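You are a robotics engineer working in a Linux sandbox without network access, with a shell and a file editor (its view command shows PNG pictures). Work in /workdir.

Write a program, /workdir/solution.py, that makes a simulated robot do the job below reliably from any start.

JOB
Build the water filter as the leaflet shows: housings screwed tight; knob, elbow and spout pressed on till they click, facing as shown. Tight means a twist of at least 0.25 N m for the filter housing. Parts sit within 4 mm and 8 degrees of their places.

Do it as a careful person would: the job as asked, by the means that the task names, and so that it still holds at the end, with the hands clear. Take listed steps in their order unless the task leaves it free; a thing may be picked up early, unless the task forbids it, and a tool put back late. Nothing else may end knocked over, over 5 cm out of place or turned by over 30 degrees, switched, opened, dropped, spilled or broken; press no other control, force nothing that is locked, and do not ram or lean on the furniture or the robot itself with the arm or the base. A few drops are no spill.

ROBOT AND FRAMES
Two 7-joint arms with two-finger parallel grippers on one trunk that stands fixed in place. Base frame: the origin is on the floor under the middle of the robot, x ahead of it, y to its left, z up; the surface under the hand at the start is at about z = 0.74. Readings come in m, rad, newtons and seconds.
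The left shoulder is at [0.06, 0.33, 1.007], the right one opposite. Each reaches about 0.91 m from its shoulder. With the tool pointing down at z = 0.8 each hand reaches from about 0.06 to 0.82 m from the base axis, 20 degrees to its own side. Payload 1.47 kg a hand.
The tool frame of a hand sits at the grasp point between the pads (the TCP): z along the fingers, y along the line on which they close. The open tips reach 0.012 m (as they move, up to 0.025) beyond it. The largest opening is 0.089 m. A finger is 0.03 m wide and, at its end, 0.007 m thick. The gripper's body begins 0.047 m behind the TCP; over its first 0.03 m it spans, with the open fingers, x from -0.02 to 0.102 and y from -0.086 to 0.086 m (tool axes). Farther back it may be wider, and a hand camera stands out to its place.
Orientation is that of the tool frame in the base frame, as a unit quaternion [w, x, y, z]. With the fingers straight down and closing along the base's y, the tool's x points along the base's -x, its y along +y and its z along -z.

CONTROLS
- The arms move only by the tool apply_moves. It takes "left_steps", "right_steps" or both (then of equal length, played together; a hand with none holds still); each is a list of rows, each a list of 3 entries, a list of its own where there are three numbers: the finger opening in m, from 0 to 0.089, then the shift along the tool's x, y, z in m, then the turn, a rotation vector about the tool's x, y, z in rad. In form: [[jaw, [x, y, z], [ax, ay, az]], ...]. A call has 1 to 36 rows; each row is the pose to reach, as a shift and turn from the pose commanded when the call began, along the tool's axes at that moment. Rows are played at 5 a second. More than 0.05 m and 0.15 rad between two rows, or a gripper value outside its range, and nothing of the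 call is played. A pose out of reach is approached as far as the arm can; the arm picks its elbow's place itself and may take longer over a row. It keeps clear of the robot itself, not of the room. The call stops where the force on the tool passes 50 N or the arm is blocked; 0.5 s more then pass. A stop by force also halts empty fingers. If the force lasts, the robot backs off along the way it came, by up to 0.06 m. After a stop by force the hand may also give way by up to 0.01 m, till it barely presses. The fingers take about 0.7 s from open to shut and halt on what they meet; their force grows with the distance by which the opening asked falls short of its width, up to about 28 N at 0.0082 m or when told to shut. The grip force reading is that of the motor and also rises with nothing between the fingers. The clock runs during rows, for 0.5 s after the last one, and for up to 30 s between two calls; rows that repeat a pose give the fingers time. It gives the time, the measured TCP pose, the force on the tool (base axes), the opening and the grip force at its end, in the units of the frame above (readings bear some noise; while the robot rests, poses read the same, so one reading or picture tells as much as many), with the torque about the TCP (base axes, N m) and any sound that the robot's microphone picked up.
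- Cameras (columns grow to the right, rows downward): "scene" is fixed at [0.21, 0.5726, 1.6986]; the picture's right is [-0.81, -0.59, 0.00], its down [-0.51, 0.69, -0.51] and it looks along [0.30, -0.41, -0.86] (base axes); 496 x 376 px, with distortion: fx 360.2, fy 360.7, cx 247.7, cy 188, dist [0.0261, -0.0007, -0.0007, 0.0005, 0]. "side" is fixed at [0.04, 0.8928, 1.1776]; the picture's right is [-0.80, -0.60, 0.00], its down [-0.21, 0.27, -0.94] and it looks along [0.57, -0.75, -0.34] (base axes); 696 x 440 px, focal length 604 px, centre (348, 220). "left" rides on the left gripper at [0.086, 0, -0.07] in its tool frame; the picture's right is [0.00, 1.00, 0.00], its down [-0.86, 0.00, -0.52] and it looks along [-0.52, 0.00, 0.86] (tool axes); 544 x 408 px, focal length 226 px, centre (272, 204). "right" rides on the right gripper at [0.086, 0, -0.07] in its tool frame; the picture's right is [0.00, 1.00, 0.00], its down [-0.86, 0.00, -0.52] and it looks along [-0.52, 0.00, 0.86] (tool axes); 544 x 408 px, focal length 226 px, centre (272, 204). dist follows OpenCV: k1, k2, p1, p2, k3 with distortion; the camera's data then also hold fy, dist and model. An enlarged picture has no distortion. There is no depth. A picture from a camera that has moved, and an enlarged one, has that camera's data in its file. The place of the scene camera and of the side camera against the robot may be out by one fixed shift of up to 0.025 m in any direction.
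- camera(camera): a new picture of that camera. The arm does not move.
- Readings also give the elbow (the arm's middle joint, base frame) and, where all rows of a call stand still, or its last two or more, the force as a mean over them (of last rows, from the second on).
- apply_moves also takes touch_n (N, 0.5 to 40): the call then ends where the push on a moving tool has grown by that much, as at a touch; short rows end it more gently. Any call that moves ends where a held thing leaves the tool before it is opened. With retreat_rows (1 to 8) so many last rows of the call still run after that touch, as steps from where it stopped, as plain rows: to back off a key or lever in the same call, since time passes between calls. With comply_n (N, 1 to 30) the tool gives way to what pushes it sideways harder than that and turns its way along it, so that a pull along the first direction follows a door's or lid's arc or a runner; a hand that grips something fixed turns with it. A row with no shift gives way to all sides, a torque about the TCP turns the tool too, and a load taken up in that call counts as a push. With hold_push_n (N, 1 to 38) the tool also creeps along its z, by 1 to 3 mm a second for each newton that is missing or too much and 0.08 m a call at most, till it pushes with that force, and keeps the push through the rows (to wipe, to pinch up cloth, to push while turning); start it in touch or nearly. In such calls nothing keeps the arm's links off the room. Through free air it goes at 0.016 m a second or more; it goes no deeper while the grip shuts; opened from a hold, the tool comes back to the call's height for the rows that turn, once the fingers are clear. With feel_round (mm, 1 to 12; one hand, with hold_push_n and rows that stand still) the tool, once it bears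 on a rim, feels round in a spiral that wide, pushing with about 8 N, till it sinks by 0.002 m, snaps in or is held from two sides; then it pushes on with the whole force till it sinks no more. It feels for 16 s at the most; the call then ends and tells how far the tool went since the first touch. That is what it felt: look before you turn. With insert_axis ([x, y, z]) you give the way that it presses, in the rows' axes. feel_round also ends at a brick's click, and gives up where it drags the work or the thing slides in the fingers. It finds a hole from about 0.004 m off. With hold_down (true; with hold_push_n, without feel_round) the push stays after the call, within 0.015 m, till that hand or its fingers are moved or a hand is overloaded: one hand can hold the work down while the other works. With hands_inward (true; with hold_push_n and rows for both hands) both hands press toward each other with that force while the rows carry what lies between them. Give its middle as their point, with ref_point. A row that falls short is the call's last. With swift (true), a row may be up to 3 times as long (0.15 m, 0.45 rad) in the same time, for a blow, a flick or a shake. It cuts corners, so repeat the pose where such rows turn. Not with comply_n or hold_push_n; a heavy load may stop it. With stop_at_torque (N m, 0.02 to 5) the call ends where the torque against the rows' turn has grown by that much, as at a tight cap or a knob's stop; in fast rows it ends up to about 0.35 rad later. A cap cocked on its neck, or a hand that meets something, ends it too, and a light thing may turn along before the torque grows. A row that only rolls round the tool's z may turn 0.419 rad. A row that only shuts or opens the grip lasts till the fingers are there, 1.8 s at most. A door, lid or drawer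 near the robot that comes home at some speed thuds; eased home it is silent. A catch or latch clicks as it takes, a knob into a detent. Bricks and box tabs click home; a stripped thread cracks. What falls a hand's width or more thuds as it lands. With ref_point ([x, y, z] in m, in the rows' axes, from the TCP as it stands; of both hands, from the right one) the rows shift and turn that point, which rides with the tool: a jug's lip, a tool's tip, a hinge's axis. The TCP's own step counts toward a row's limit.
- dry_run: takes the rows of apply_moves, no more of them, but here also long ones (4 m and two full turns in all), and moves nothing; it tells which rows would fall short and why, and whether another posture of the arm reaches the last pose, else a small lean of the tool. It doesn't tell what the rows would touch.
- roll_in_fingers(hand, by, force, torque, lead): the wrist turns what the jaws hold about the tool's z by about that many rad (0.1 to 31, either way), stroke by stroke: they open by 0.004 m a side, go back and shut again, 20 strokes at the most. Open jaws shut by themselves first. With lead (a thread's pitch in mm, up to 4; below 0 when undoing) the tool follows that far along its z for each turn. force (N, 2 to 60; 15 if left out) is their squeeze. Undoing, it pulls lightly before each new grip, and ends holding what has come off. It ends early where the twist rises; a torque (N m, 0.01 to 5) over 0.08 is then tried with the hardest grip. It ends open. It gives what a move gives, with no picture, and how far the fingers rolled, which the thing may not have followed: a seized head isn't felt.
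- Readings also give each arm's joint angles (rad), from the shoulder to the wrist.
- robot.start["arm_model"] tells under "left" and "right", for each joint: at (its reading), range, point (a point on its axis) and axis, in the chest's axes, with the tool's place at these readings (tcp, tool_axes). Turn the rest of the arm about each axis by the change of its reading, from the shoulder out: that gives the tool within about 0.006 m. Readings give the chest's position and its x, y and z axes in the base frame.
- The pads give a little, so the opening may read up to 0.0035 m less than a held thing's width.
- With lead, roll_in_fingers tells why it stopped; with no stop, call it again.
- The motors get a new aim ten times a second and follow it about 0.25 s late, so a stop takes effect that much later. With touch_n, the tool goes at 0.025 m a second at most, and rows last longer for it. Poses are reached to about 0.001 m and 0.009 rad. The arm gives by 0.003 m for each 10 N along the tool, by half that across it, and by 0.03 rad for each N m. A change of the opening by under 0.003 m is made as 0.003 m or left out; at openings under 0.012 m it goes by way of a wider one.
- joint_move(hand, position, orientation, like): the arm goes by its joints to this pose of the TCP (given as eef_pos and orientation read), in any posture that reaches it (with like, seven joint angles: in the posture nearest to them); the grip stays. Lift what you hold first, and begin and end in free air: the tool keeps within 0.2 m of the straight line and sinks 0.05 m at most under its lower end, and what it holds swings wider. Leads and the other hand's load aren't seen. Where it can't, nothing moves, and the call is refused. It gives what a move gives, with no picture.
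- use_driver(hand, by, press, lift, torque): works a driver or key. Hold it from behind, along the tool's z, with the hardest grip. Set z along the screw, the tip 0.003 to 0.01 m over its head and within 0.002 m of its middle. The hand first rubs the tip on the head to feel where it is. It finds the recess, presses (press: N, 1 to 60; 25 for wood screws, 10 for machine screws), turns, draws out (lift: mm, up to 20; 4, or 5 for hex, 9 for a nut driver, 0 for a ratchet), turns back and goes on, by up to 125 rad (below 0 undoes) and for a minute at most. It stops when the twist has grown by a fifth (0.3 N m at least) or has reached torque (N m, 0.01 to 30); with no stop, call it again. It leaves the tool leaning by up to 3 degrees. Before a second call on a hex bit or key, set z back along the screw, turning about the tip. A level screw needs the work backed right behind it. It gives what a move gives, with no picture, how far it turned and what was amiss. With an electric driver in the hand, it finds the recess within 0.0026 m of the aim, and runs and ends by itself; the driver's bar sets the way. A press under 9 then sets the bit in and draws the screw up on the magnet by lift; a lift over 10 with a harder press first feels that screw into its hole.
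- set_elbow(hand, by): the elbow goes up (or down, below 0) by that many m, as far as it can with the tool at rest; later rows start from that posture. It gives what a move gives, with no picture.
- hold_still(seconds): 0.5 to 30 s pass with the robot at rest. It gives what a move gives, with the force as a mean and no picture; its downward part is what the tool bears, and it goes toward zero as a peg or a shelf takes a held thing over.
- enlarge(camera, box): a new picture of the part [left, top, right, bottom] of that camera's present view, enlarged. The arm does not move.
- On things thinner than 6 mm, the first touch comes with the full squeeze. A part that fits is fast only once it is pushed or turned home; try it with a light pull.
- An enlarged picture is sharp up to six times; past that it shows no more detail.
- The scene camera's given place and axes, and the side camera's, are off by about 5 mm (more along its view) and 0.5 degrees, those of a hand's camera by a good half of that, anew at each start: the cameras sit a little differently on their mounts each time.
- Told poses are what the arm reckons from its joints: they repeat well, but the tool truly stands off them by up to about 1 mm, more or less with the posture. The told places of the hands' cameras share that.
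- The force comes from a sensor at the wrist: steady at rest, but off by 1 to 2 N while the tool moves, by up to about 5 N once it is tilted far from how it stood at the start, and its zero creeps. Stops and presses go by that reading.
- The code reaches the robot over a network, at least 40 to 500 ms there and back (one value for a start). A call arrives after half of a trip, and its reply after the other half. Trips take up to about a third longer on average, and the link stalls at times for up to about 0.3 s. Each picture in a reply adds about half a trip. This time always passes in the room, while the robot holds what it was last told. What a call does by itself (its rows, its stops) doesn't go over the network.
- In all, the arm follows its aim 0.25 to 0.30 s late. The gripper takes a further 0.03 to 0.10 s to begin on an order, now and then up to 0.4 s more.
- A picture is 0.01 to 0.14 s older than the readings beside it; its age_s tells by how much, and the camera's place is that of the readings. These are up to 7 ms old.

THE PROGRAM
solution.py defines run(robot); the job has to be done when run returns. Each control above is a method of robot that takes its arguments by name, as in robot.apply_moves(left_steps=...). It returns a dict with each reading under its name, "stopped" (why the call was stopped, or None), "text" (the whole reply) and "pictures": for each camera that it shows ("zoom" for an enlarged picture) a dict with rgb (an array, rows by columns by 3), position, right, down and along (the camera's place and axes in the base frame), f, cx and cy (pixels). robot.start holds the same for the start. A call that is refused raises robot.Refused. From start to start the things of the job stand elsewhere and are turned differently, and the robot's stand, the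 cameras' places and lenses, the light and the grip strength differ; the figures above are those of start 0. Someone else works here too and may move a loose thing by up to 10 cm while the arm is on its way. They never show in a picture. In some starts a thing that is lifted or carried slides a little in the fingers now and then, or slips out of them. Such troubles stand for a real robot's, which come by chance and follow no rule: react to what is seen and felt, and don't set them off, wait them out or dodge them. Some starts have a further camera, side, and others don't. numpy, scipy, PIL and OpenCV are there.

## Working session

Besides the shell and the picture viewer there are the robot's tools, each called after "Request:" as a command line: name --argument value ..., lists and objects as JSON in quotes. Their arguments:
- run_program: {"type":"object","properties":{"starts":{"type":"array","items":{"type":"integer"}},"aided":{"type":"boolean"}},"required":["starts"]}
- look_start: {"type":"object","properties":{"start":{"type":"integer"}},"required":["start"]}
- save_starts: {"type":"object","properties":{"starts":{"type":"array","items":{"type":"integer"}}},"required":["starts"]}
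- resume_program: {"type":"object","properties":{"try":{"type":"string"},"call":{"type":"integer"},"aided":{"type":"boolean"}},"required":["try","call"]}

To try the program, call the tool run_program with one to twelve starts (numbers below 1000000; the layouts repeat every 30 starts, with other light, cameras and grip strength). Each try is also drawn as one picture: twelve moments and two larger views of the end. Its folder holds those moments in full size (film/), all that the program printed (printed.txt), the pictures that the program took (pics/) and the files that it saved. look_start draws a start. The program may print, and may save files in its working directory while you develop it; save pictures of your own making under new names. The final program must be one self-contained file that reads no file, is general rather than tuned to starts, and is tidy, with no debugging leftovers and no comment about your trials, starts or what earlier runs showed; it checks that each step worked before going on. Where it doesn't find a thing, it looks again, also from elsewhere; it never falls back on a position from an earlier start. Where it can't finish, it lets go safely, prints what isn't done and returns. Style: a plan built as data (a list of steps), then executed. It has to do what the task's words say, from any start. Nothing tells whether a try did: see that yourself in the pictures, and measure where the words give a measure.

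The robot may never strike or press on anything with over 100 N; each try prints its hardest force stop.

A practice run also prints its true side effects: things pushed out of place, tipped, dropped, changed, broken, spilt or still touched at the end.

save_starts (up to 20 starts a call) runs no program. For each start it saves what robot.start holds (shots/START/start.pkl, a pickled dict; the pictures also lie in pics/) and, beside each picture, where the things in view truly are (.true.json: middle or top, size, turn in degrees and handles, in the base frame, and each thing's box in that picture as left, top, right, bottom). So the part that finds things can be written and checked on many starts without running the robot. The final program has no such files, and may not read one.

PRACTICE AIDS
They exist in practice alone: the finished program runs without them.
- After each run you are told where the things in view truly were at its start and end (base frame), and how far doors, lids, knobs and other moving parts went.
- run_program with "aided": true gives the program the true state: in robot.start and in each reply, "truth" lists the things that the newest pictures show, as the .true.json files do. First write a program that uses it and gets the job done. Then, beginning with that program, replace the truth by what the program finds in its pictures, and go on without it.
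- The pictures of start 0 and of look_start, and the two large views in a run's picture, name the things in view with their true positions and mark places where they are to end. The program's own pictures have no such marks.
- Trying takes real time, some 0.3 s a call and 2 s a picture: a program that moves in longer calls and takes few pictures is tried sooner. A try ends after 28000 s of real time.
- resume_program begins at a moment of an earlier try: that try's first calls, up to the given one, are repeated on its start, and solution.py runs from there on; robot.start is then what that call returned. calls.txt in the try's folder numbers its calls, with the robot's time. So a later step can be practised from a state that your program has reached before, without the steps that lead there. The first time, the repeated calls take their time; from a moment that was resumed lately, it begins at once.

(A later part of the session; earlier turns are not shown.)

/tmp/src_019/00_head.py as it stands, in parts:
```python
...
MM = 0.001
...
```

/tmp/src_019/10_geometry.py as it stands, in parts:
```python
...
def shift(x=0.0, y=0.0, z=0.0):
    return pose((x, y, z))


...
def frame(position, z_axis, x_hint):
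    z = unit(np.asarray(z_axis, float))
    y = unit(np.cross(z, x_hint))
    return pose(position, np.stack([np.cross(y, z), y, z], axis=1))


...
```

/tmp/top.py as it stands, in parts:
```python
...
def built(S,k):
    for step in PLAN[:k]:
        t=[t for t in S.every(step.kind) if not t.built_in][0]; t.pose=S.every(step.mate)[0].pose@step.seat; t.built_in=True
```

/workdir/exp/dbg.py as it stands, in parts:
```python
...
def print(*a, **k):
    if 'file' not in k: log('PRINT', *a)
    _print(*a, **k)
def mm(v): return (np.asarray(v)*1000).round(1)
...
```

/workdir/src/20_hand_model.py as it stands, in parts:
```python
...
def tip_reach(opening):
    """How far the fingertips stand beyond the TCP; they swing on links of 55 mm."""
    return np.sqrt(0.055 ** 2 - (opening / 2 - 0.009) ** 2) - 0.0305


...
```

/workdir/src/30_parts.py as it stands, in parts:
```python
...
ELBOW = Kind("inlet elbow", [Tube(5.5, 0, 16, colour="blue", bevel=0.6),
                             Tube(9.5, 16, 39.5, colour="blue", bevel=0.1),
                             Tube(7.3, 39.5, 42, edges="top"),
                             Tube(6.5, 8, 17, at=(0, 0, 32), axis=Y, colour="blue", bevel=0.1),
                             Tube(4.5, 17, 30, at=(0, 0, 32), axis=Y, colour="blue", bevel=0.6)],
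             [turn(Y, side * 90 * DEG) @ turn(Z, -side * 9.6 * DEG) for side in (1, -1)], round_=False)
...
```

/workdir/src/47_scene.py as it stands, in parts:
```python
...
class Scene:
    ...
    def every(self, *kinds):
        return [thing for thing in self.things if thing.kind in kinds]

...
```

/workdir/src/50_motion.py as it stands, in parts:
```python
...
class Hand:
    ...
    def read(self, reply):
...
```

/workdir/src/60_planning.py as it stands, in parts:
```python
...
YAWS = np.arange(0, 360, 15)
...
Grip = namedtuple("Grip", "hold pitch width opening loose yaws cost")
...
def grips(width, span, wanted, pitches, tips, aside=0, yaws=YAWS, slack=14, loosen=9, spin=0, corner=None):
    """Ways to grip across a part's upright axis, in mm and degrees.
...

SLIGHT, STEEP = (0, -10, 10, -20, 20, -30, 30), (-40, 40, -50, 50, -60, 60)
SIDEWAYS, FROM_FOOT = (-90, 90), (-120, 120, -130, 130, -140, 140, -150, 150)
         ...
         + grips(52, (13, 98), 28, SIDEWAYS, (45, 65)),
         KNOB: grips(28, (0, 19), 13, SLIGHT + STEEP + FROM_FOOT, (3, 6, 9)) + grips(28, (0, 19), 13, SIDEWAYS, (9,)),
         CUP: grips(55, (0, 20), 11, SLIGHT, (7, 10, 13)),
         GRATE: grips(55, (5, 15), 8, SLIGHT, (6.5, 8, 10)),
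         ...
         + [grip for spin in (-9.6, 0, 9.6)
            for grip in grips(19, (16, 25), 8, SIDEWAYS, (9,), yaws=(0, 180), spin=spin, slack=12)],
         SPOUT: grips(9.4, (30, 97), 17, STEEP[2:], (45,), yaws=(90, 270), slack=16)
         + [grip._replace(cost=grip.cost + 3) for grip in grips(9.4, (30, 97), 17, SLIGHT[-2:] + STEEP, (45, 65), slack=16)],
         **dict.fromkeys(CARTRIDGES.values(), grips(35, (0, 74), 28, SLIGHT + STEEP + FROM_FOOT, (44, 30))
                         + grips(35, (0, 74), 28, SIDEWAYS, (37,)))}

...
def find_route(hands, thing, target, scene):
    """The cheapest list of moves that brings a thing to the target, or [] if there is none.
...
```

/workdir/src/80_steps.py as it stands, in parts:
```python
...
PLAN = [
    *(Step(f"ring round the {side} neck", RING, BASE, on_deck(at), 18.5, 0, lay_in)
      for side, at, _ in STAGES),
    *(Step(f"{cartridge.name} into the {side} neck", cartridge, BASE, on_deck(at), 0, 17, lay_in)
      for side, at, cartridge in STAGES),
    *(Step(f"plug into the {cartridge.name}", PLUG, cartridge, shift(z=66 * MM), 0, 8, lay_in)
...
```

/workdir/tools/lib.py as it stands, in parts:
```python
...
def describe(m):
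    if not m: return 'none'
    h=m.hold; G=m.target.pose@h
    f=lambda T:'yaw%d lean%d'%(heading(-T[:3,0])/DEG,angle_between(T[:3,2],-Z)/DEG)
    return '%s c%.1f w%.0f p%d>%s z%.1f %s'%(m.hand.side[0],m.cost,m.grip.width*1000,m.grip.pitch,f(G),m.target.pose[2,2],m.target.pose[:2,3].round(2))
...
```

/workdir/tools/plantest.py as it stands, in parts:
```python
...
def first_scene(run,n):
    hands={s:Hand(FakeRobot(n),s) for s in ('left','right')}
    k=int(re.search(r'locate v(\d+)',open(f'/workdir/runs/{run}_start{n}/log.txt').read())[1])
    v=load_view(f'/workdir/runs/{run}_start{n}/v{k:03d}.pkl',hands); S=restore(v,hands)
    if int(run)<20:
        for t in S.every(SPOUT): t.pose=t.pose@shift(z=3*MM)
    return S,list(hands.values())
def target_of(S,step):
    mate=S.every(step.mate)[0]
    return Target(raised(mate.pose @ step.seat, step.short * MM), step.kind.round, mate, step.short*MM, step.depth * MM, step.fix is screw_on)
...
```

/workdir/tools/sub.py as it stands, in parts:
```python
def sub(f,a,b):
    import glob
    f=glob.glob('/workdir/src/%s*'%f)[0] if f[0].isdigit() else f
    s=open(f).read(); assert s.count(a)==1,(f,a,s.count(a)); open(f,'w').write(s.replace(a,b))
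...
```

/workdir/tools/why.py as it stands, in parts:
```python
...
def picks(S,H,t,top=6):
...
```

```bash
cd /workdir; cat src/50_motion*; cat tools/top.py tools/plantest.py tools/why.py tools/sub.py tools/build.sh
```

```text
# ---------------------------------------------------------------- moving

DOWNWARD = np.diag([-1.0, 1.0, -1.0, 1.0])
ROLL_LIMIT = 148 * DEG
ELBOW_UP = [-0.6, -0.5, 0.0, 2.3, 0.0, 1.35, -1.85]


def tool_pose(position, yaw):
    """Fingers straight down; at yaw 0 the camera is on the robot's side of them."""
    return pose(position) @ turn(Z, yaw) @ DOWNWARD


def drawn_back(T, height):
    """The tool at a height over T, come half from above and half along its fingers."""
    way = Z - T[:3, 2]
    return pose(way * height / way[2]) @ T


def dot(a, b):
    return (a * b).sum(-1, keepdims=True)


class Hand:
    """One arm with its gripper and camera.

    pose is where the tool is, and aim where it was last sent: rows count from the aim.
    """

    def __init__(self, robot, side):
        self.robot, self.side = robot, side
        self.sign = 1 if side == "left" else -1
        self.shoulder = np.array(robot.start["chest position"]) + robot.start["arm_model"][side]["point"][0]
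        self.home = tool_pose((0.33, 0.52 * self.sign, 1.05), 110 * DEG * self.sign)
        self.offset, self.lens_error, self.wood = np.eye(4), np.eye(4), None
        self.held, self.hold, self.grip = None, None, None
        self.shunned, self.clicked = [], False
        self.read(robot.start)
        self.aim, self.jaw, self.free_force = self.pose, min(self.opening, WIDEST), self.force

    def read(self, reply):
        if self.side + "_eef_pos" in reply:
            axes = Rotation.from_quat(np.roll(reply[self.side + "_orientation"], -1)).as_matrix()
            self.pose = self.offset @ pose(reply[self.side + "_eef_pos"], axes)
            self.opening = reply[self.side + "_grip_width"]
            self.force = np.array(reply[self.side + "_wrist_force"])
            self.joints = reply[self.side + "_joint angles"]
        self.clicked = (self.clicked or "heard: snap" in reply["text"]) and "heard: pop" not in reply["text"]
        if self.held:
            self.held.pose = self.pose @ self.hold
        return reply

    def correct_by(self, offset):
        """Shift this arm's reckoning, so that both arms agree on where things are."""
        self.pose, self.aim, self.offset = offset @ self.pose, offset @ self.aim, offset @ self.offset

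    def posture(self, T):
        """The wrist's middle as seen from the shoulder, its way outward, and the last joint's roll."""
        x, z = T[..., :3, 0], T[..., :3, 2]
        flange = T[..., :3, 3] - WRIST_BACK * z - self.shoulder
        outward = unit(flange - z * dot(flange, z))
        roll = np.arctan2(dot(np.cross(outward, x), z), dot(outward, x))[..., 0]
        return flange - WRIST_ASIDE * outward, outward, roll

    def with_roll(self, position, z, roll):
        outward = self.posture(frame(position, z, (0.3, 0.5, 0.8)))[1]
        return frame(position, z, outward) @ turn(Z, roll)

    def stretch(self, T):
        return np.linalg.norm(self.posture(T)[0], axis=-1) / (UPPER_ARM + FOREARM)

    def strain(self, T):
        """How awkward poses are for the arm; infinite where they are out of reach."""
        wrist, _, roll = self.posture(T)
        stretch, near = self.stretch(T), np.hypot(wrist[..., 0], wrist[..., 1])
        across = np.linalg.norm(wrist + 2 * self.shoulder[1] * Y, axis=-1)
        cost = (3 * ramp(stretch, 0.9, 0.975) ** 2 + 2 * ramp(near, 0.22, 0.13) + 4 * ramp(across, 0.45, 0.27) ** 2
                + ramp(abs(roll), 2.0, ROLL_LIMIT))
        for failed in self.shunned:
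            alike = np.abs(T - failed)
            cost = cost + 6 * ((alike[..., :3].max((-1, -2)) < 0.4) & (alike[..., :2, 3].max(-1) < 0.04))
        beyond = (stretch > 0.975) | (near < 0.13) | (across < 0.27) | (wrist[..., 0] < 0.06) | (abs(roll) > ROLL_LIMIT)
        return np.where(beyond, np.inf, cost)

    def twisted(self, limit):
        """Whether the elbow or the wrist has drifted from its usual way by more than the limit (rad)."""
        return abs(self.joints[2]) > limit or abs(self.joints[4]) > 2 * limit or self.joints[5] < 0.2

    def between(self, A, B, step=0.048, swing=0.145):
        """Poses from A to B, B included, that never roll the wrist through its stop."""
        first, last = self.posture(A)[2], self.posture(B)[2]
        if A is self.aim:
            first = wrapped(first + self.sign * self.joints[6]) - self.sign * self.joints[6]
        axis, lean = unit(np.cross(A[:3, 2], B[:3, 2])), angle_between(A[:3, 2], B[:3, 2])
        count = max(1, int(np.ceil(distance(A, B) / step)))
        while True:
            poses = [self.with_roll(A[:3, 3] + s * (B[:3, 3] - A[:3, 3]),
                                    carry(turn(axis, s * lean), A[:3, 2]), first + s * (last - first))
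                     for s in np.arange(1, count + 1) / count]
            worst = max(np.linalg.norm(rotation_vector(P, Q)) for P, Q in zip([A] + poses, poses))
            if worst <= swing or count > 80:
                return poses
            count = max(count + 1, int(count * min(worst / swing, 2)))

    def steps(self, poses):
        rows = [[self.jaw, (inverse(self.aim) @ T)[:3, 3].tolist(), rotation_vector(self.aim, T).tolist()] for T in poses]
        return {self.side + "_steps": rows}

    def first_miss(self, stops):
        """Try a way without moving; gives the number of the first stop that the arm would not get to, or None."""
        legs = [self.between(A, B, 0.15, 0.7) for A, B in zip([self.aim] + stops, stops)]
        try:
            short = re.search(r"fall short: row (\d+)", self.robot.dry_run(**self.steps(sum(legs, [])[:36]))["text"])
        except self.robot.Refused:
            return None
        return short and int(np.searchsorted(np.cumsum([len(leg) for leg in legs]), int(short[1])))

    def play(self, poses, **options):
        """Go through the poses, in as many calls as they need; gives why it stopped, or None."""
        while poses:
            count = 1
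            while count < min(len(poses), 36) and np.linalg.norm(rotation_vector(self.aim, poses[count])) < 2.9:
                count += 1
            reply = self.read(self.robot.apply_moves(**self.steps(poses[:count]), **options))
            astray = (reply["stopped"] or "out of reach" in reply["text"] or "hold_push_n" in options
                      or (distance(self.pose, poses[count - 1]) > 6 * MM and np.linalg.norm(self.force) < 6))
            self.aim = self.pose if astray else poses[count - 1]
            if reply["stopped"]:
                return reply["stopped"]
            poses = poses[count:]
            if astray and poses:
                poses = self.between(self.aim, poses[0]) + poses[1:]
        return None

    def go(self, T, step=0.048, rest=0, **options):
        return self.play(self.between(self.aim, T, step) + [T] * rest, **options)

    def go_exactly(self, T, **options):
        """Go to a pose, let the arm settle and correct what is left over."""
        for _ in range(3):
            if self.go(T, 0.02, rest=3, **options):
                raise Trouble(f"the {self.side} hand met something")
            if distance(self.pose, T) < 0.6 * MM and np.linalg.norm(rotation_vector(self.pose, T)) < 0.008:
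                return
            self.aim = self.pose
        if distance(self.pose, T) > 2.5 * MM:
            self.shunned.append(T)
            raise Trouble(f"the {self.side} hand cannot reach its place")

    def push(self):
        """The force on the tool, beyond what it bore in free air."""
        return self.force - self.free_force

    def give_way(self, down=0.0):
        """Yield a little to the sideways force, while going down (m)."""
        return self.go(pose(self.push() * (0.2 * MM, 0.2 * MM, 0) - down * Z) @ self.aim)

    def set_jaw(self, opening):
        self.jaw = float(np.clip(opening, 0, WIDEST))
        self.play([self.aim])

    def raise_elbow(self):
        """Go home by the joints, with the elbow back over the arm; if that is refused, just lift the elbow."""
        orientation = np.roll(Rotation.from_matrix(self.home[:3, :3]).as_quat(), 1)
        try:
            self.read(self.robot.joint_move(hand=self.side, position=self.home[:3, 3].tolist(),
                                            orientation=orientation.tolist(), like=ELBOW_UP))
        except self.robot.Refused:
            self.read(self.robot.set_elbow(hand=self.side, by=0.3))
        self.aim = self.pose

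    def roll(self, angle, torque, lead):
        """Turn what stands between the fingers; gives how far they rolled and whether it went tight."""
        reply = self.read(self.robot.roll_in_fingers(hand=self.side, by=angle, force=25, torque=torque, lead=lead))
        self.aim, self.jaw = self.pose, min(self.opening, WIDEST)
        return abs(reply["fingers rolled"]), "torque asked for" in str(reply["stopped"])

    def picture(self, box):
        reply = self.read(self.robot.enlarge(camera=self.side, box=[int(round(b)) for b in box]))
        return View(self, reply["pictures"]["zoom"])

    def wide_view(self):
        return self.picture((78, 0, 466, 291))

    def view_of(self, points, margin):
        """An enlarged picture that holds the points and a margin (m) round them."""
        local = carry(inverse(self.pose @ CAMERA_MOUNT), np.atleast_2d(points))
        scale = 226.4 / np.maximum(local[:, 2:], 0.03)
        pixels = local[:, :2] * scale + (272, 204)
        low, high = (pixels - margin * scale).min(0), (pixels + margin * scale).max(0)
        half = np.array([4, 3]) * np.clip(np.ceil(max((high - low) / (8, 6))), 12, 68)
        middle = np.rint(np.clip((low + high) / 2, half, (544, 408) - half))
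        return self.picture(np.concatenate([middle - half, middle + half]))

    def viewpoint(self, point, height, turned, aside=(0, 0, 0)):
        """A pose that has the point in the picture, from as nearly overhead as the arm can."""
        outward = unit((point - self.shoulder) * (1, 1, 0))
        upright = tool_pose((0, 0, 0), heading(outward) + turned * self.sign)
        sight = carry(upright, (-np.sin(22 * DEG), 0, np.cos(22 * DEG)))
        for back in np.arange(0, 0.3, 0.02):
            way = back * outward - height * Z - aside
            T = (pose(point - way) @ turn(unit(np.cross(sight, way)), angle_between(sight, way))
                 @ upright @ pose(-CAMERA_MOUNT[:3, 3]))
            if self.stretch(T) < 0.95:
                break
        return T
__name__='x'; exec(open('/workdir/tools/plantest.py').read()); exec(open('/workdir/tools/why.py').read().split('import re')[1])
def topview(S,c,half=0.13,W=520,extra=()):
    im=np.full((W,W,3),255,'u1'); f=lambda p:np.stack([W/2-(p[:,1]-c[1])*W/2/half,W/2-(p[:,0]-c[0])*W/2/half],1).astype(np.int32)
    items=[(carry(T@s.pose,s.surface(0.002)),t) for t in S.things for T,s in t.placed_solids()]
    for p,t in sorted(items,key=lambda x:x[0][:,2].max()):
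        h=p[:,2].max()-TABLE; col=cv2.applyColorMap(np.uint8([[min(255,h/0.12*255)]]),cv2.COLORMAP_JET)[0,0].tolist()
        hull=cv2.convexHull(f(p)); cv2.fillConvexPoly(im,hull,col); cv2.polylines(im,[hull],True,(0,0,0))
    for k in np.arange(-.2,.2,.02): cv2.line(im,(int(W/2+k*W/2/half),0),(int(W/2+k*W/2/half),6),(0,0,0))
    return im
def built(S,k):
    for step in PLAN[:k]:
        t=[t for t in S.every(step.kind) if not t.built_in][0]; t.pose=S.every(step.mate)[0].pose@step.seat; t.built_in=True
# plantest.py run:start ...  plans the whole job on the surveyed scene
exec(open('/workdir/tools/lib.py').read())
import re
def first_scene(run,n):
    hands={s:Hand(FakeRobot(n),s) for s in ('left','right')}
    k=int(re.search(r'locate v(\d+)',open(f'/workdir/runs/{run}_start{n}/log.txt').read())[1])
    v=load_view(f'/workdir/runs/{run}_start{n}/v{k:03d}.pkl',hands); S=restore(v,hands)
    if int(run)<20:
        for t in S.every(SPOUT): t.pose=t.pose@shift(z=3*MM)
    return S,list(hands.values())
def target_of(S,step):
    mate=S.every(step.mate)[0]
    return Target(raised(mate.pose @ step.seat, step.short * MM), step.kind.round, mate, step.short*MM, step.depth * MM, step.fix is screw_on)
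if __name__=='__main__':
  for a in sys.argv[1:]:
    run,n=a.split(':'); S,hands=first_scene(run,int(n)); t00=time.time(); moves=0; out=[]
    for step in PLAN:
        t0=time.time(); loose=[t for t in S.every(step.kind) if not t.built_in]
        if not loose: out.append('missing '+step.words); continue
        target=target_of(S,step)
        route=min((find_route(hands,t,target,S) for t in loose),key=route_cost); moves+=len(route)
        if not route or len(route)>2 or max(m.cost for m in route)>9 or time.time()-t0>12: out.append('%s %.0fs: '%(step.words[:8]+step.words[-11:-5],time.time()-t0)+(' ; '.join(map(describe,route)) or 'NONE'))
        t=route[0].thing if route else loose[0]
        t.pose=target.mate.pose@step.seat; t.built_in=True
    print('==',a,moves,'moves %.0fs'%(time.time()-t00),*out,sep='\n   ' if out else ' ',flush=True)
exec(open('/workdir/tools/lib.py').read())
import re
def last_scene(run,n,k=None):
    hands={s:Hand(FakeRobot(n),s) for s in ('left','right')}
    f=sorted(glob.glob(f'/workdir/runs/{run}_start{n}/v*.pkl'))[-1 if k is None else k-1]
    v=load_view(f,hands); S=restore(v,hands)
    print(run,n,'other:',[(t[1][:2,3].round(3).tolist()) for t in v.saved['things'] if t[0] not in KINDS])
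    return S,list(hands.values()),v
def plan(S,H,words,thing=None):
    step=[s for s in PLAN if s.words.startswith(words)][0]; mate=S.every(step.mate)[0]; seat=mate.pose@step.seat
    target=Target(raised(seat,step.short*MM),step.kind.round,mate,step.short*MM,step.depth*MM,step.fix is screw_on)
    for t in [thing] if thing else [t for t in S.every(step.kind) if not t.built_in]:
        t0=time.time(); r=find_route(H,t,target,S)
        print(' ',t.kind.name,t.middle.round(3),'axis',t.pose[:3,2].round(2),'%.1fs'%(time.time()-t0),[describe(m) for m in r])
def picks(S,H,t,top=6):
    room=Room(S); out=[]
    for h in H:
        for g in GRIPS[t.kind]:
            for yaw in g.yaws:
                T=t.pose@turn(Z,yaw*DEG)@g.hold; lean=angle_between(T[:3,2],-Z); sl=abs(T[2,1])
                if lean>72*DEG or sl>0.55: continue
                s=float(h.strain(T)); out.append((s,h,g,yaw,T,lean,sl))
    ok=[o for o in out if np.isfinite(o[0])]; print('  poses',len(out),'reachable',len(ok))
    import collections; why=collections.Counter(); good=[]
    for s,h,g,yaw,T,lean,sl in ok:
        c=room.crowding(T,g.opening,(t,None))
        if np.isfinite(c): good.append('%s w%.0f p%d lean%d sl%.2f s%.1f c%.1f'%(h.side[0],g.width*1000,g.pitch,lean/DEG,sl,s,c))
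        else:
            gaps=room.hand_gaps(T,g.opening); k=min(gaps,key=gaps.get); why[(k.kind.name if k else 'table') if gaps[k]<.5*MM else 'way']+=1
    print('  blocked',dict(why),'good',len(good),good[::max(1,len(good)//top)])
def sub(f,a,b):
    import glob
    f=glob.glob('/workdir/src/%s*'%f)[0] if f[0].isdigit() else f
    s=open(f).read(); assert s.count(a)==1,(f,a,s.count(a)); open(f,'w').write(s.replace(a,b))
def between(f,a,b,new):
    import glob
    f=glob.glob('/workdir/src/%s*'%f)[0] if f[0].isdigit() else f
    s=open(f).read(); i=s.index(a); j=s.index(b,i) if b else len(s); open(f,'w').write(s[:i]+new+s[j:])
#!/bin/bash
# usage: build.sh [extra files...]  -> solution.py
cd /workdir; cat src/*.py "$@" > solution.py; python3 -m py_compile solution.py && rm -rf __pycache__
```

```bash
cd /workdir; cat tools/lib.py; sed -n 1,203p src/10_geometry.py
```

```text
import sys, os, glob, pickle, time, json
os.environ['OMP_NUM_THREADS']='1'; os.environ['OPENBLAS_NUM_THREADS']='1'
src=''.join(open(f).read() for f in sorted(glob.glob('/workdir/src/*.py')))
exec(compile(src,'src','exec'))
np.set_printoptions(precision=4, suppress=True, linewidth=200)
class FakeRobot:
    def __init__(s,n): s.start=pickle.load(open(f'/workdir/shots/{n%30}/start.pkl','rb'))
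def load_view(path,hands):
    d=pickle.load(open(path,'rb')); h=hands[d['side']]; h.opening=d['opening']
    v=View(h,d['pic']); v.saved=d; return v
def load_run(dirn,n):
    r=FakeRobot(n); hands={s:Hand(r,s) for s in ('left','right')}
    return hands,[load_view(f,hands) for f in sorted(glob.glob(dirn+'/v*.pkl'))]
def survey_dir(n): return '/workdir/runs/%s_start%d'%('011' if n==0 else '012',n)
def bgr(v): return cv2.cvtColor((v.rgb*255).astype('u1'),cv2.COLOR_RGB2BGR)
def draw(v,things,scale=1,img=None,col=(0,255,0),screens=()):
    if img is None: img=cv2.resize(bgr(v),None,fx=scale,fy=scale,interpolation=cv2.INTER_CUBIC)
    for kind,T in things:
        m=v.visible_edges(T,kind,screens)
        for p in m.pixels: cv2.circle(img,(int(round(((p[0]+.5)*scale-.5)*16)),int(round(((p[1]+.5)*scale-.5)*16))),int(16*0.8),col,-1,cv2.LINE_AA,4)
    return img
def montage(imgs,cols,path,scale=1):
    h=max(i.shape[0] for i in imgs); w=max(i.shape[1] for i in imgs); rows=(len(imgs)+cols-1)//cols
    out=np.zeros((rows*h,cols*w,3),'u1')
    for k,i in enumerate(imgs): out[k//cols*h:k//cols*h+i.shape[0],k%cols*w:k%cols*w+i.shape[1]]=i
    cv2.imwrite(path,cv2.resize(out,None,fx=scale,fy=scale,interpolation=cv2.INTER_AREA))
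KINDS={k.name:k for k in [BASE,RING,PLUG,HOUSING,KNOB,ELBOW,CUP,GRATE,SPOUT,RACK,STAND,LEAFLET,*CARTRIDGES.values()]}
def load_scene(n):
    d={}
    for f in glob.glob('/workdir/exp/scenes*.pkl'): d.update(pickle.load(open(f,'rb')))
    S=Scene(); S.things=[Thing(KINDS[k],T) for k,T in d[n]]; r=FakeRobot(n)
    return S,[Hand(r,s) for s in ('left','right')]
def describe(m):
    if not m: return 'none'
    h=m.hold; G=m.target.pose@h
    f=lambda T:'yaw%d lean%d'%(heading(-T[:3,0])/DEG,angle_between(T[:3,2],-Z)/DEG)
    return '%s c%.1f w%.0f p%d>%s z%.1f %s'%(m.hand.side[0],m.cost,m.grip.width*1000,m.grip.pitch,f(G),m.target.pose[2,2],m.target.pose[:2,3].round(2))
def restore(v,hands):
    """scene and hand state as they were when the view was taken"""
    d=v.saved; h=hands[d['side']]; h.lens_error=d['lens']; h.offset=d.get('offset',np.eye(4)); h.wood=d['wood']
    S=Scene()
    for t in d['things']:
        if t[0] in KINDS: S.things.append(Thing(KINDS[t[0]],t[1])); S.things[-1].built_in=len(t)>2 and t[2]
    for h_ in S.every(HOUSING):
        for t in S.things: t.fast|=bool(h_.built_in and t.built_in and np.linalg.norm((t.middle-h_.middle)[:2])<0.01)
    return S
# ---------------------------------------------------------------- geometry

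def unit(v):
    return v / np.maximum(np.linalg.norm(v, axis=-1, keepdims=True), 1e-12)


def pose(position=(0, 0, 0), axes=np.eye(3)):
    T = np.eye(4)
    T[:3, :3], T[:3, 3] = axes, position
    return T


def shift(x=0.0, y=0.0, z=0.0):
    return pose((x, y, z))


def raised(T, height):
    return shift(z=height) @ T


def turn(axis, angle):
    return pose(axes=Rotation.from_rotvec(np.asarray(axis, float) * angle).as_matrix())


def nudge(six):
    return pose(six[:3], Rotation.from_rotvec(six[3:]).as_matrix())


def inverse(T):
    return pose(-T[:3, :3].T @ T[:3, 3], T[:3, :3].T)


def carry(T, points):
    return np.asarray(points) @ T[:3, :3].T + T[:3, 3]


def frame(position, z_axis, x_hint):
    z = unit(np.asarray(z_axis, float))
    y = unit(np.cross(z, x_hint))
    return pose(position, np.stack([np.cross(y, z), y, z], axis=1))


def rotation_vector(A, B):
    return Rotation.from_matrix(A[:3, :3].T @ B[:3, :3]).as_rotvec()


def distance(A, B):
    return float(np.linalg.norm(A[:3, 3] - B[:3, 3]))


def angle_between(a, b):
    return float(np.arccos(np.clip(unit(a) @ unit(b), -1, 1)))


def heading(v):
    return float(np.arctan2(v[1], v[0]))


def wrapped(angle):
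    return (angle + np.pi) % (2 * np.pi) - np.pi


def around(angles):
    return np.stack([np.cos(angles), np.sin(angles), np.zeros_like(angles)], axis=-1)


def slab(start, way, low, high):
    """Where lines run between two planes, as a span of their parameter."""
    way = np.where(np.abs(way) < 1e-12, 1e-12, way)
    a, b = (low - start) / way, (high - start) / way
    return np.minimum(a, b), np.maximum(a, b)


class Tube:
    """A cylinder with an optional bore, along the z of its own frame; sizes in mm."""

    def __init__(self, radius, low, high, bore=0, at=(0, 0, 0), axis=Z, colour=None,
                 bevel=0.3, edges="top foot sides"):
        self.pose = frame(np.array(at) * MM, axis, Y if abs(axis[0]) > 0.7 else X)
        self.radius, self.bore, self.bevel = radius * MM, bore * MM, bevel * MM
        self.low, self.high = low * MM, high * MM
        self.colour, self.edges = colour, edges

    def surface(self, gap):
        heights = np.linspace(self.low, self.high, int((self.high - self.low) / gap) + 2)
        angles = np.linspace(0, 2 * np.pi, int(7 * self.radius / gap) + 4, endpoint=False)
        wall = (around(angles)[:, None] * self.radius + heights[:, None] * Z).reshape(-1, 3)
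        return np.vstack([wall, around(angles[::3]) * self.bore + self.high * Z])

    def filling(self):
        """A few points well inside the material."""
        radius = (self.radius + self.bore) / 2 if self.bore else 0.6 * self.radius
        heights = np.linspace(self.low, self.high, int((self.high - self.low) / 0.025) + 3)[1:-1]
        ring = around(np.linspace(0, 2 * np.pi, 8 if radius > 4 * MM else 2, endpoint=False)) * radius
        return (ring[:, None] + heights[:, None] * Z).reshape(-1, 3)

    def outline(self, eye, gap):
        """Points and tangents of the rims and of the two sides as seen from the eye."""
        points, tangents = [np.zeros((0, 3))], [np.zeros((0, 3))]
        rims = [z for name, z in (("top", self.high - self.bevel), ("foot", self.low + self.bevel))
                if name in self.edges]
        for height, radius in product(rims, [self.radius - self.bevel] + [self.bore + self.bevel] * (self.bore > 0)):
            angles = np.linspace(0, 2 * np.pi, int(6.3 * radius / gap) + 6, endpoint=False)
            points.append(around(angles) * radius + height * Z)
            tangents.append(around(angles + np.pi / 2))
        away = np.hypot(eye[0], eye[1])
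        if "sides" in self.edges and away > 1.2 * self.radius:
            count = int((self.high - self.low) / gap) + 3
            heights = np.linspace(self.low, self.high, count)[1:-1, None] * Z
            for side in (-1, 1):
                angle = heading(eye) + side * np.arccos(self.radius / away)
                points.append(around(np.array(angle)) * self.radius + heights)
                tangents.append(np.tile(Z, (len(heights), 1)))
        return np.vstack(points), np.vstack(tangents)

    def blocks(self, points, eye, grow):
        """Which lines of sight from the points to the eye pass through the material."""
        way = eye - points
        a = np.maximum((way[:, :2] ** 2).sum(1), 1e-12)
        b = (way[:, :2] * points[:, :2]).sum(1)

        def span(radius):
            square = b * b - a * ((points[:, :2] ** 2).sum(1) - radius ** 2)
            root = np.where(square > 0, np.sqrt(np.abs(square)), -np.inf)
            return (-b - root) / a, (-b + root) / a

        first, last = slab(points[:, 2], way[:, 2], self.low - grow, self.high + grow)
        enter, leave = span(self.radius + grow)
        first, last = np.maximum(np.maximum(first, enter), 0), np.minimum(np.minimum(last, leave), 1)
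        if not self.bore:
            return first < last
        enter, leave = span(self.bore - grow)
        return (first < last) & ((first < enter) | (last > leave))

    def depth(self, points):
        """Distance from the points to the material, below zero inside."""
        radius = np.hypot(points[:, 0], points[:, 1])
        side = np.maximum(radius - self.radius, self.bore - radius if self.bore else -1)
        end = np.maximum(self.low - points[:, 2], points[:, 2] - self.high)
        return np.hypot(np.maximum(side, 0), np.maximum(end, 0)) + np.minimum(np.maximum(side, end), 0)


class Hoop(Tube):
    """A ring of round cord."""

    def outline(self, eye, gap):
        angles = np.linspace(0, 2 * np.pi, int(6.3 * self.radius / gap) + 6, endpoint=False)
        tangents = around(angles + np.pi / 2)
        cord = around(angles) * (self.radius + self.bore) / 2 + Z * (self.low + self.high) / 2
        across = unit(np.cross(tangents, eye - cord)) * (self.radius - self.bore) / 2
        return np.vstack([cord + across, cord - across]), np.vstack([tangents, tangents])


class Block:
    """A box given by its spans along x, y and z, in mm."""

    def __init__(self, x, y, z, placed=np.eye(4), colour=None, edges=""):
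        spans = np.sort(np.array([x, y, z], float), axis=1) * MM
        self.pose = placed @ pose(spans.mean(1))
        self.half = (spans[:, 1] - spans[:, 0]) / 2
        self.colour, self.edges = colour, edges

    def lattice(self, half, gap):
        axes = [np.linspace(-h, h, int(2 * h / gap) + 2) for h in half]
        return np.stack(np.meshgrid(*axes), axis=-1).reshape(-1, 3)

    def surface(self, gap):
        points = self.lattice(self.half, max(gap, self.half.max() / 12))
        return points[(np.abs(points) > self.half - 1e-9).any(1)]

    def filling(self):
        points = self.lattice(0.85 * self.half, self.half.max() / 4)
        return points[points[:, 2] > 0]

    def outline(self, eye, gap):
        """Points and tangents of the edges round the top face."""
        points, tangents = [np.zeros((0, 3))], [np.zeros((0, 3))]
        for along, side in product((0, 1), (-1, 1)) if self.edges else ():
            count = int(min(2 * self.half[along] / gap, 20)) + 2
            line = np.tile(self.half * (side, side, 1), (count, 1))
            line[:, along] = np.linspace(-0.9, 0.9, count) * self.half[along]
            points.append(line)
            tangents.append(np.tile(np.eye(3)[along], (count, 1)))
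        return np.vstack(points), np.vstack(tangents)

    def blocks(self, points, eye, grow):
        first, last = slab(points, eye - points, -self.half - grow, self.half + grow)
        return np.maximum(first.max(1), 0) < np.minimum(last.min(1), 1)

    def depth(self, points):
        out = np.abs(points) - self.half
        return np.linalg.norm(np.maximum(out, 0), axis=1) + np.minimum(out.max(1), 0)


def hidden(points, eye, placed_solids, grow):
    """Which points cannot be seen from the eye past (pose, solid) pairs."""
    result = np.zeros(len(points), bool)
    for T, solid in placed_solids:
        back = inverse(T @ solid.pose)
        result |= solid.blocks(carry(back, points), carry(back, eye), grow)
    return result
```

```bash
cd /workdir; cat > /tmp/e.py <<'E'
exec(open('/workdir/tools/sub.py').read())
sub('60','''SLIGHT, STEEP =''','''def end_grips(length, depths):
    """Ways to grip a lying part by its two ends, with the fingertips at these depths past its axis, in mm."""
    return [Grip(frame((0, 0, length / 2 * MM), X, way * Y) @ shift(off * MM, 0, deep * MM - tip_reach(length * MM)),
                 90, length * MM, (length + 12) * MM, (length + 9) * MM, YAWS, 3 + 3 / deep + 0.1 * abs(off))
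            for way, off, deep in product((-1, 1), (-9, 0, 9), depths)]


SLIGHT, STEEP =''')
sub('60','''            for grip in grips(19, (16, 25), 8, SIDEWAYS, (9,), yaws=(0, 180), spin=spin, slack=12)],''','''            for grip in grips(19, (16, 25), 8, SIDEWAYS, (9,), yaws=(0, 180), spin=spin, slack=12)]
         + end_grips(42, (3, 6)),''')
sub('60','''+ grips(28, (0, 19), 13, SIDEWAYS, (9,)),''','''+ grips(28, (0, 19), 13, SIDEWAYS, (9,))
         + end_grips(19, (7,)),''')
sub('60','''+ grips(35, (0, 74), 28, SIDEWAYS, (37,)))}''','''+ grips(35, (0, 74), 28, SIDEWAYS, (37,)) + end_grips(74, (4, 9)))}''')
E
python3 /tmp/e.py; ls runs | grep -E '^01[6-9]' | tr '\n' ' '; cat > /tmp/t.py <<'E'
exec(open('/workdir/tools/top.py').read())
for a in sys.argv[1:]:
    run,n=a.split(':'); S,H=first_scene(run,int(n)); built(S,13)
    t=S.every(ELBOW)[0]; picks(S,H,t); t0=time.time()
    r=find_route(H,t,target_of(S,PLAN[13]),S); print(a,'%.0fs'%(time.time()-t0),[describe(m) for m in r])
E
ls -d runs/*_start15 runs/*_start19 runs/*_start45 runs/*_start49
```

```text
016_start0 016_start1 016_start2 016_start4 016_start5 016_start7 017_start0 017_start1 017_start2 017_start3 017_start4 017_start5 017_start6 017_start7 017_start8 017_start9 018_start0 019_start10 019_start11 019_start12 019_start13 019_start14 019_start15 019_start16 019_start17 019_start18 019_start19 019_start30 019_start34 runs/019_start15
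runs/019_start19ls: cannot access 'runs/*_start45': No such file or directory
ls: cannot access 'runs/*_start49': No such file or directory
```

```bash
cd /workdir; (python3 /tmp/t.py 019:15 & python3 /tmp/t.py 019:19; wait)
```

```text
  poses 1056 reachable 124
  blocked {'spout stand': 26, 'table': 52, 'spout': 34} good 12 ['r w42 p90 lean24 sl0.00 s0.0 c1.8', 'r w42 p90 lean9 sl0.00 s0.0 c0.0', 'r w42 p90 lean9 sl0.00 s0.0 c0.9', 'r w42 p90 lean24 sl0.00 s0.0 c2.1', 'r w42 p90 lean39 sl0.00 s0.0 c0.2', 'r w42 p90 lean39 sl0.00 s0.0 c1.5']
019:19 23s ['r c6.1 w42 p90>yaw-40 lean9 z0.0 [0.44 0.01]', 'r c5.5 w40 p-50>yaw20 lean50 z1.0 [0.52 0.14]', 'l c2.0 w40 p10>yaw170 lean9 z1.0 [0.52 0.14]']
  poses 1056 reachable 782
  blocked {'table': 338, 'base': 144, 'spout stand': 64, 'filter housing': 120, 'spout': 108, 'way': 4} good 4 ['l w42 p90 lean54 sl0.00 s0.0 c0.1', 'l w42 p90 lean54 sl0.00 s0.0 c1.3', 'r w42 p90 lean54 sl0.00 s0.0 c0.1', 'r w42 p90 lean54 sl0.00 s0.0 c1.3']
019:15 21s ['r c12.1 w42 p90>yaw-90 lean54 z0.0 [0.44 0.01]', 'l c5.7 w40 p60>yaw-170 lean59 z1.0 [0.57 0.28]']
```

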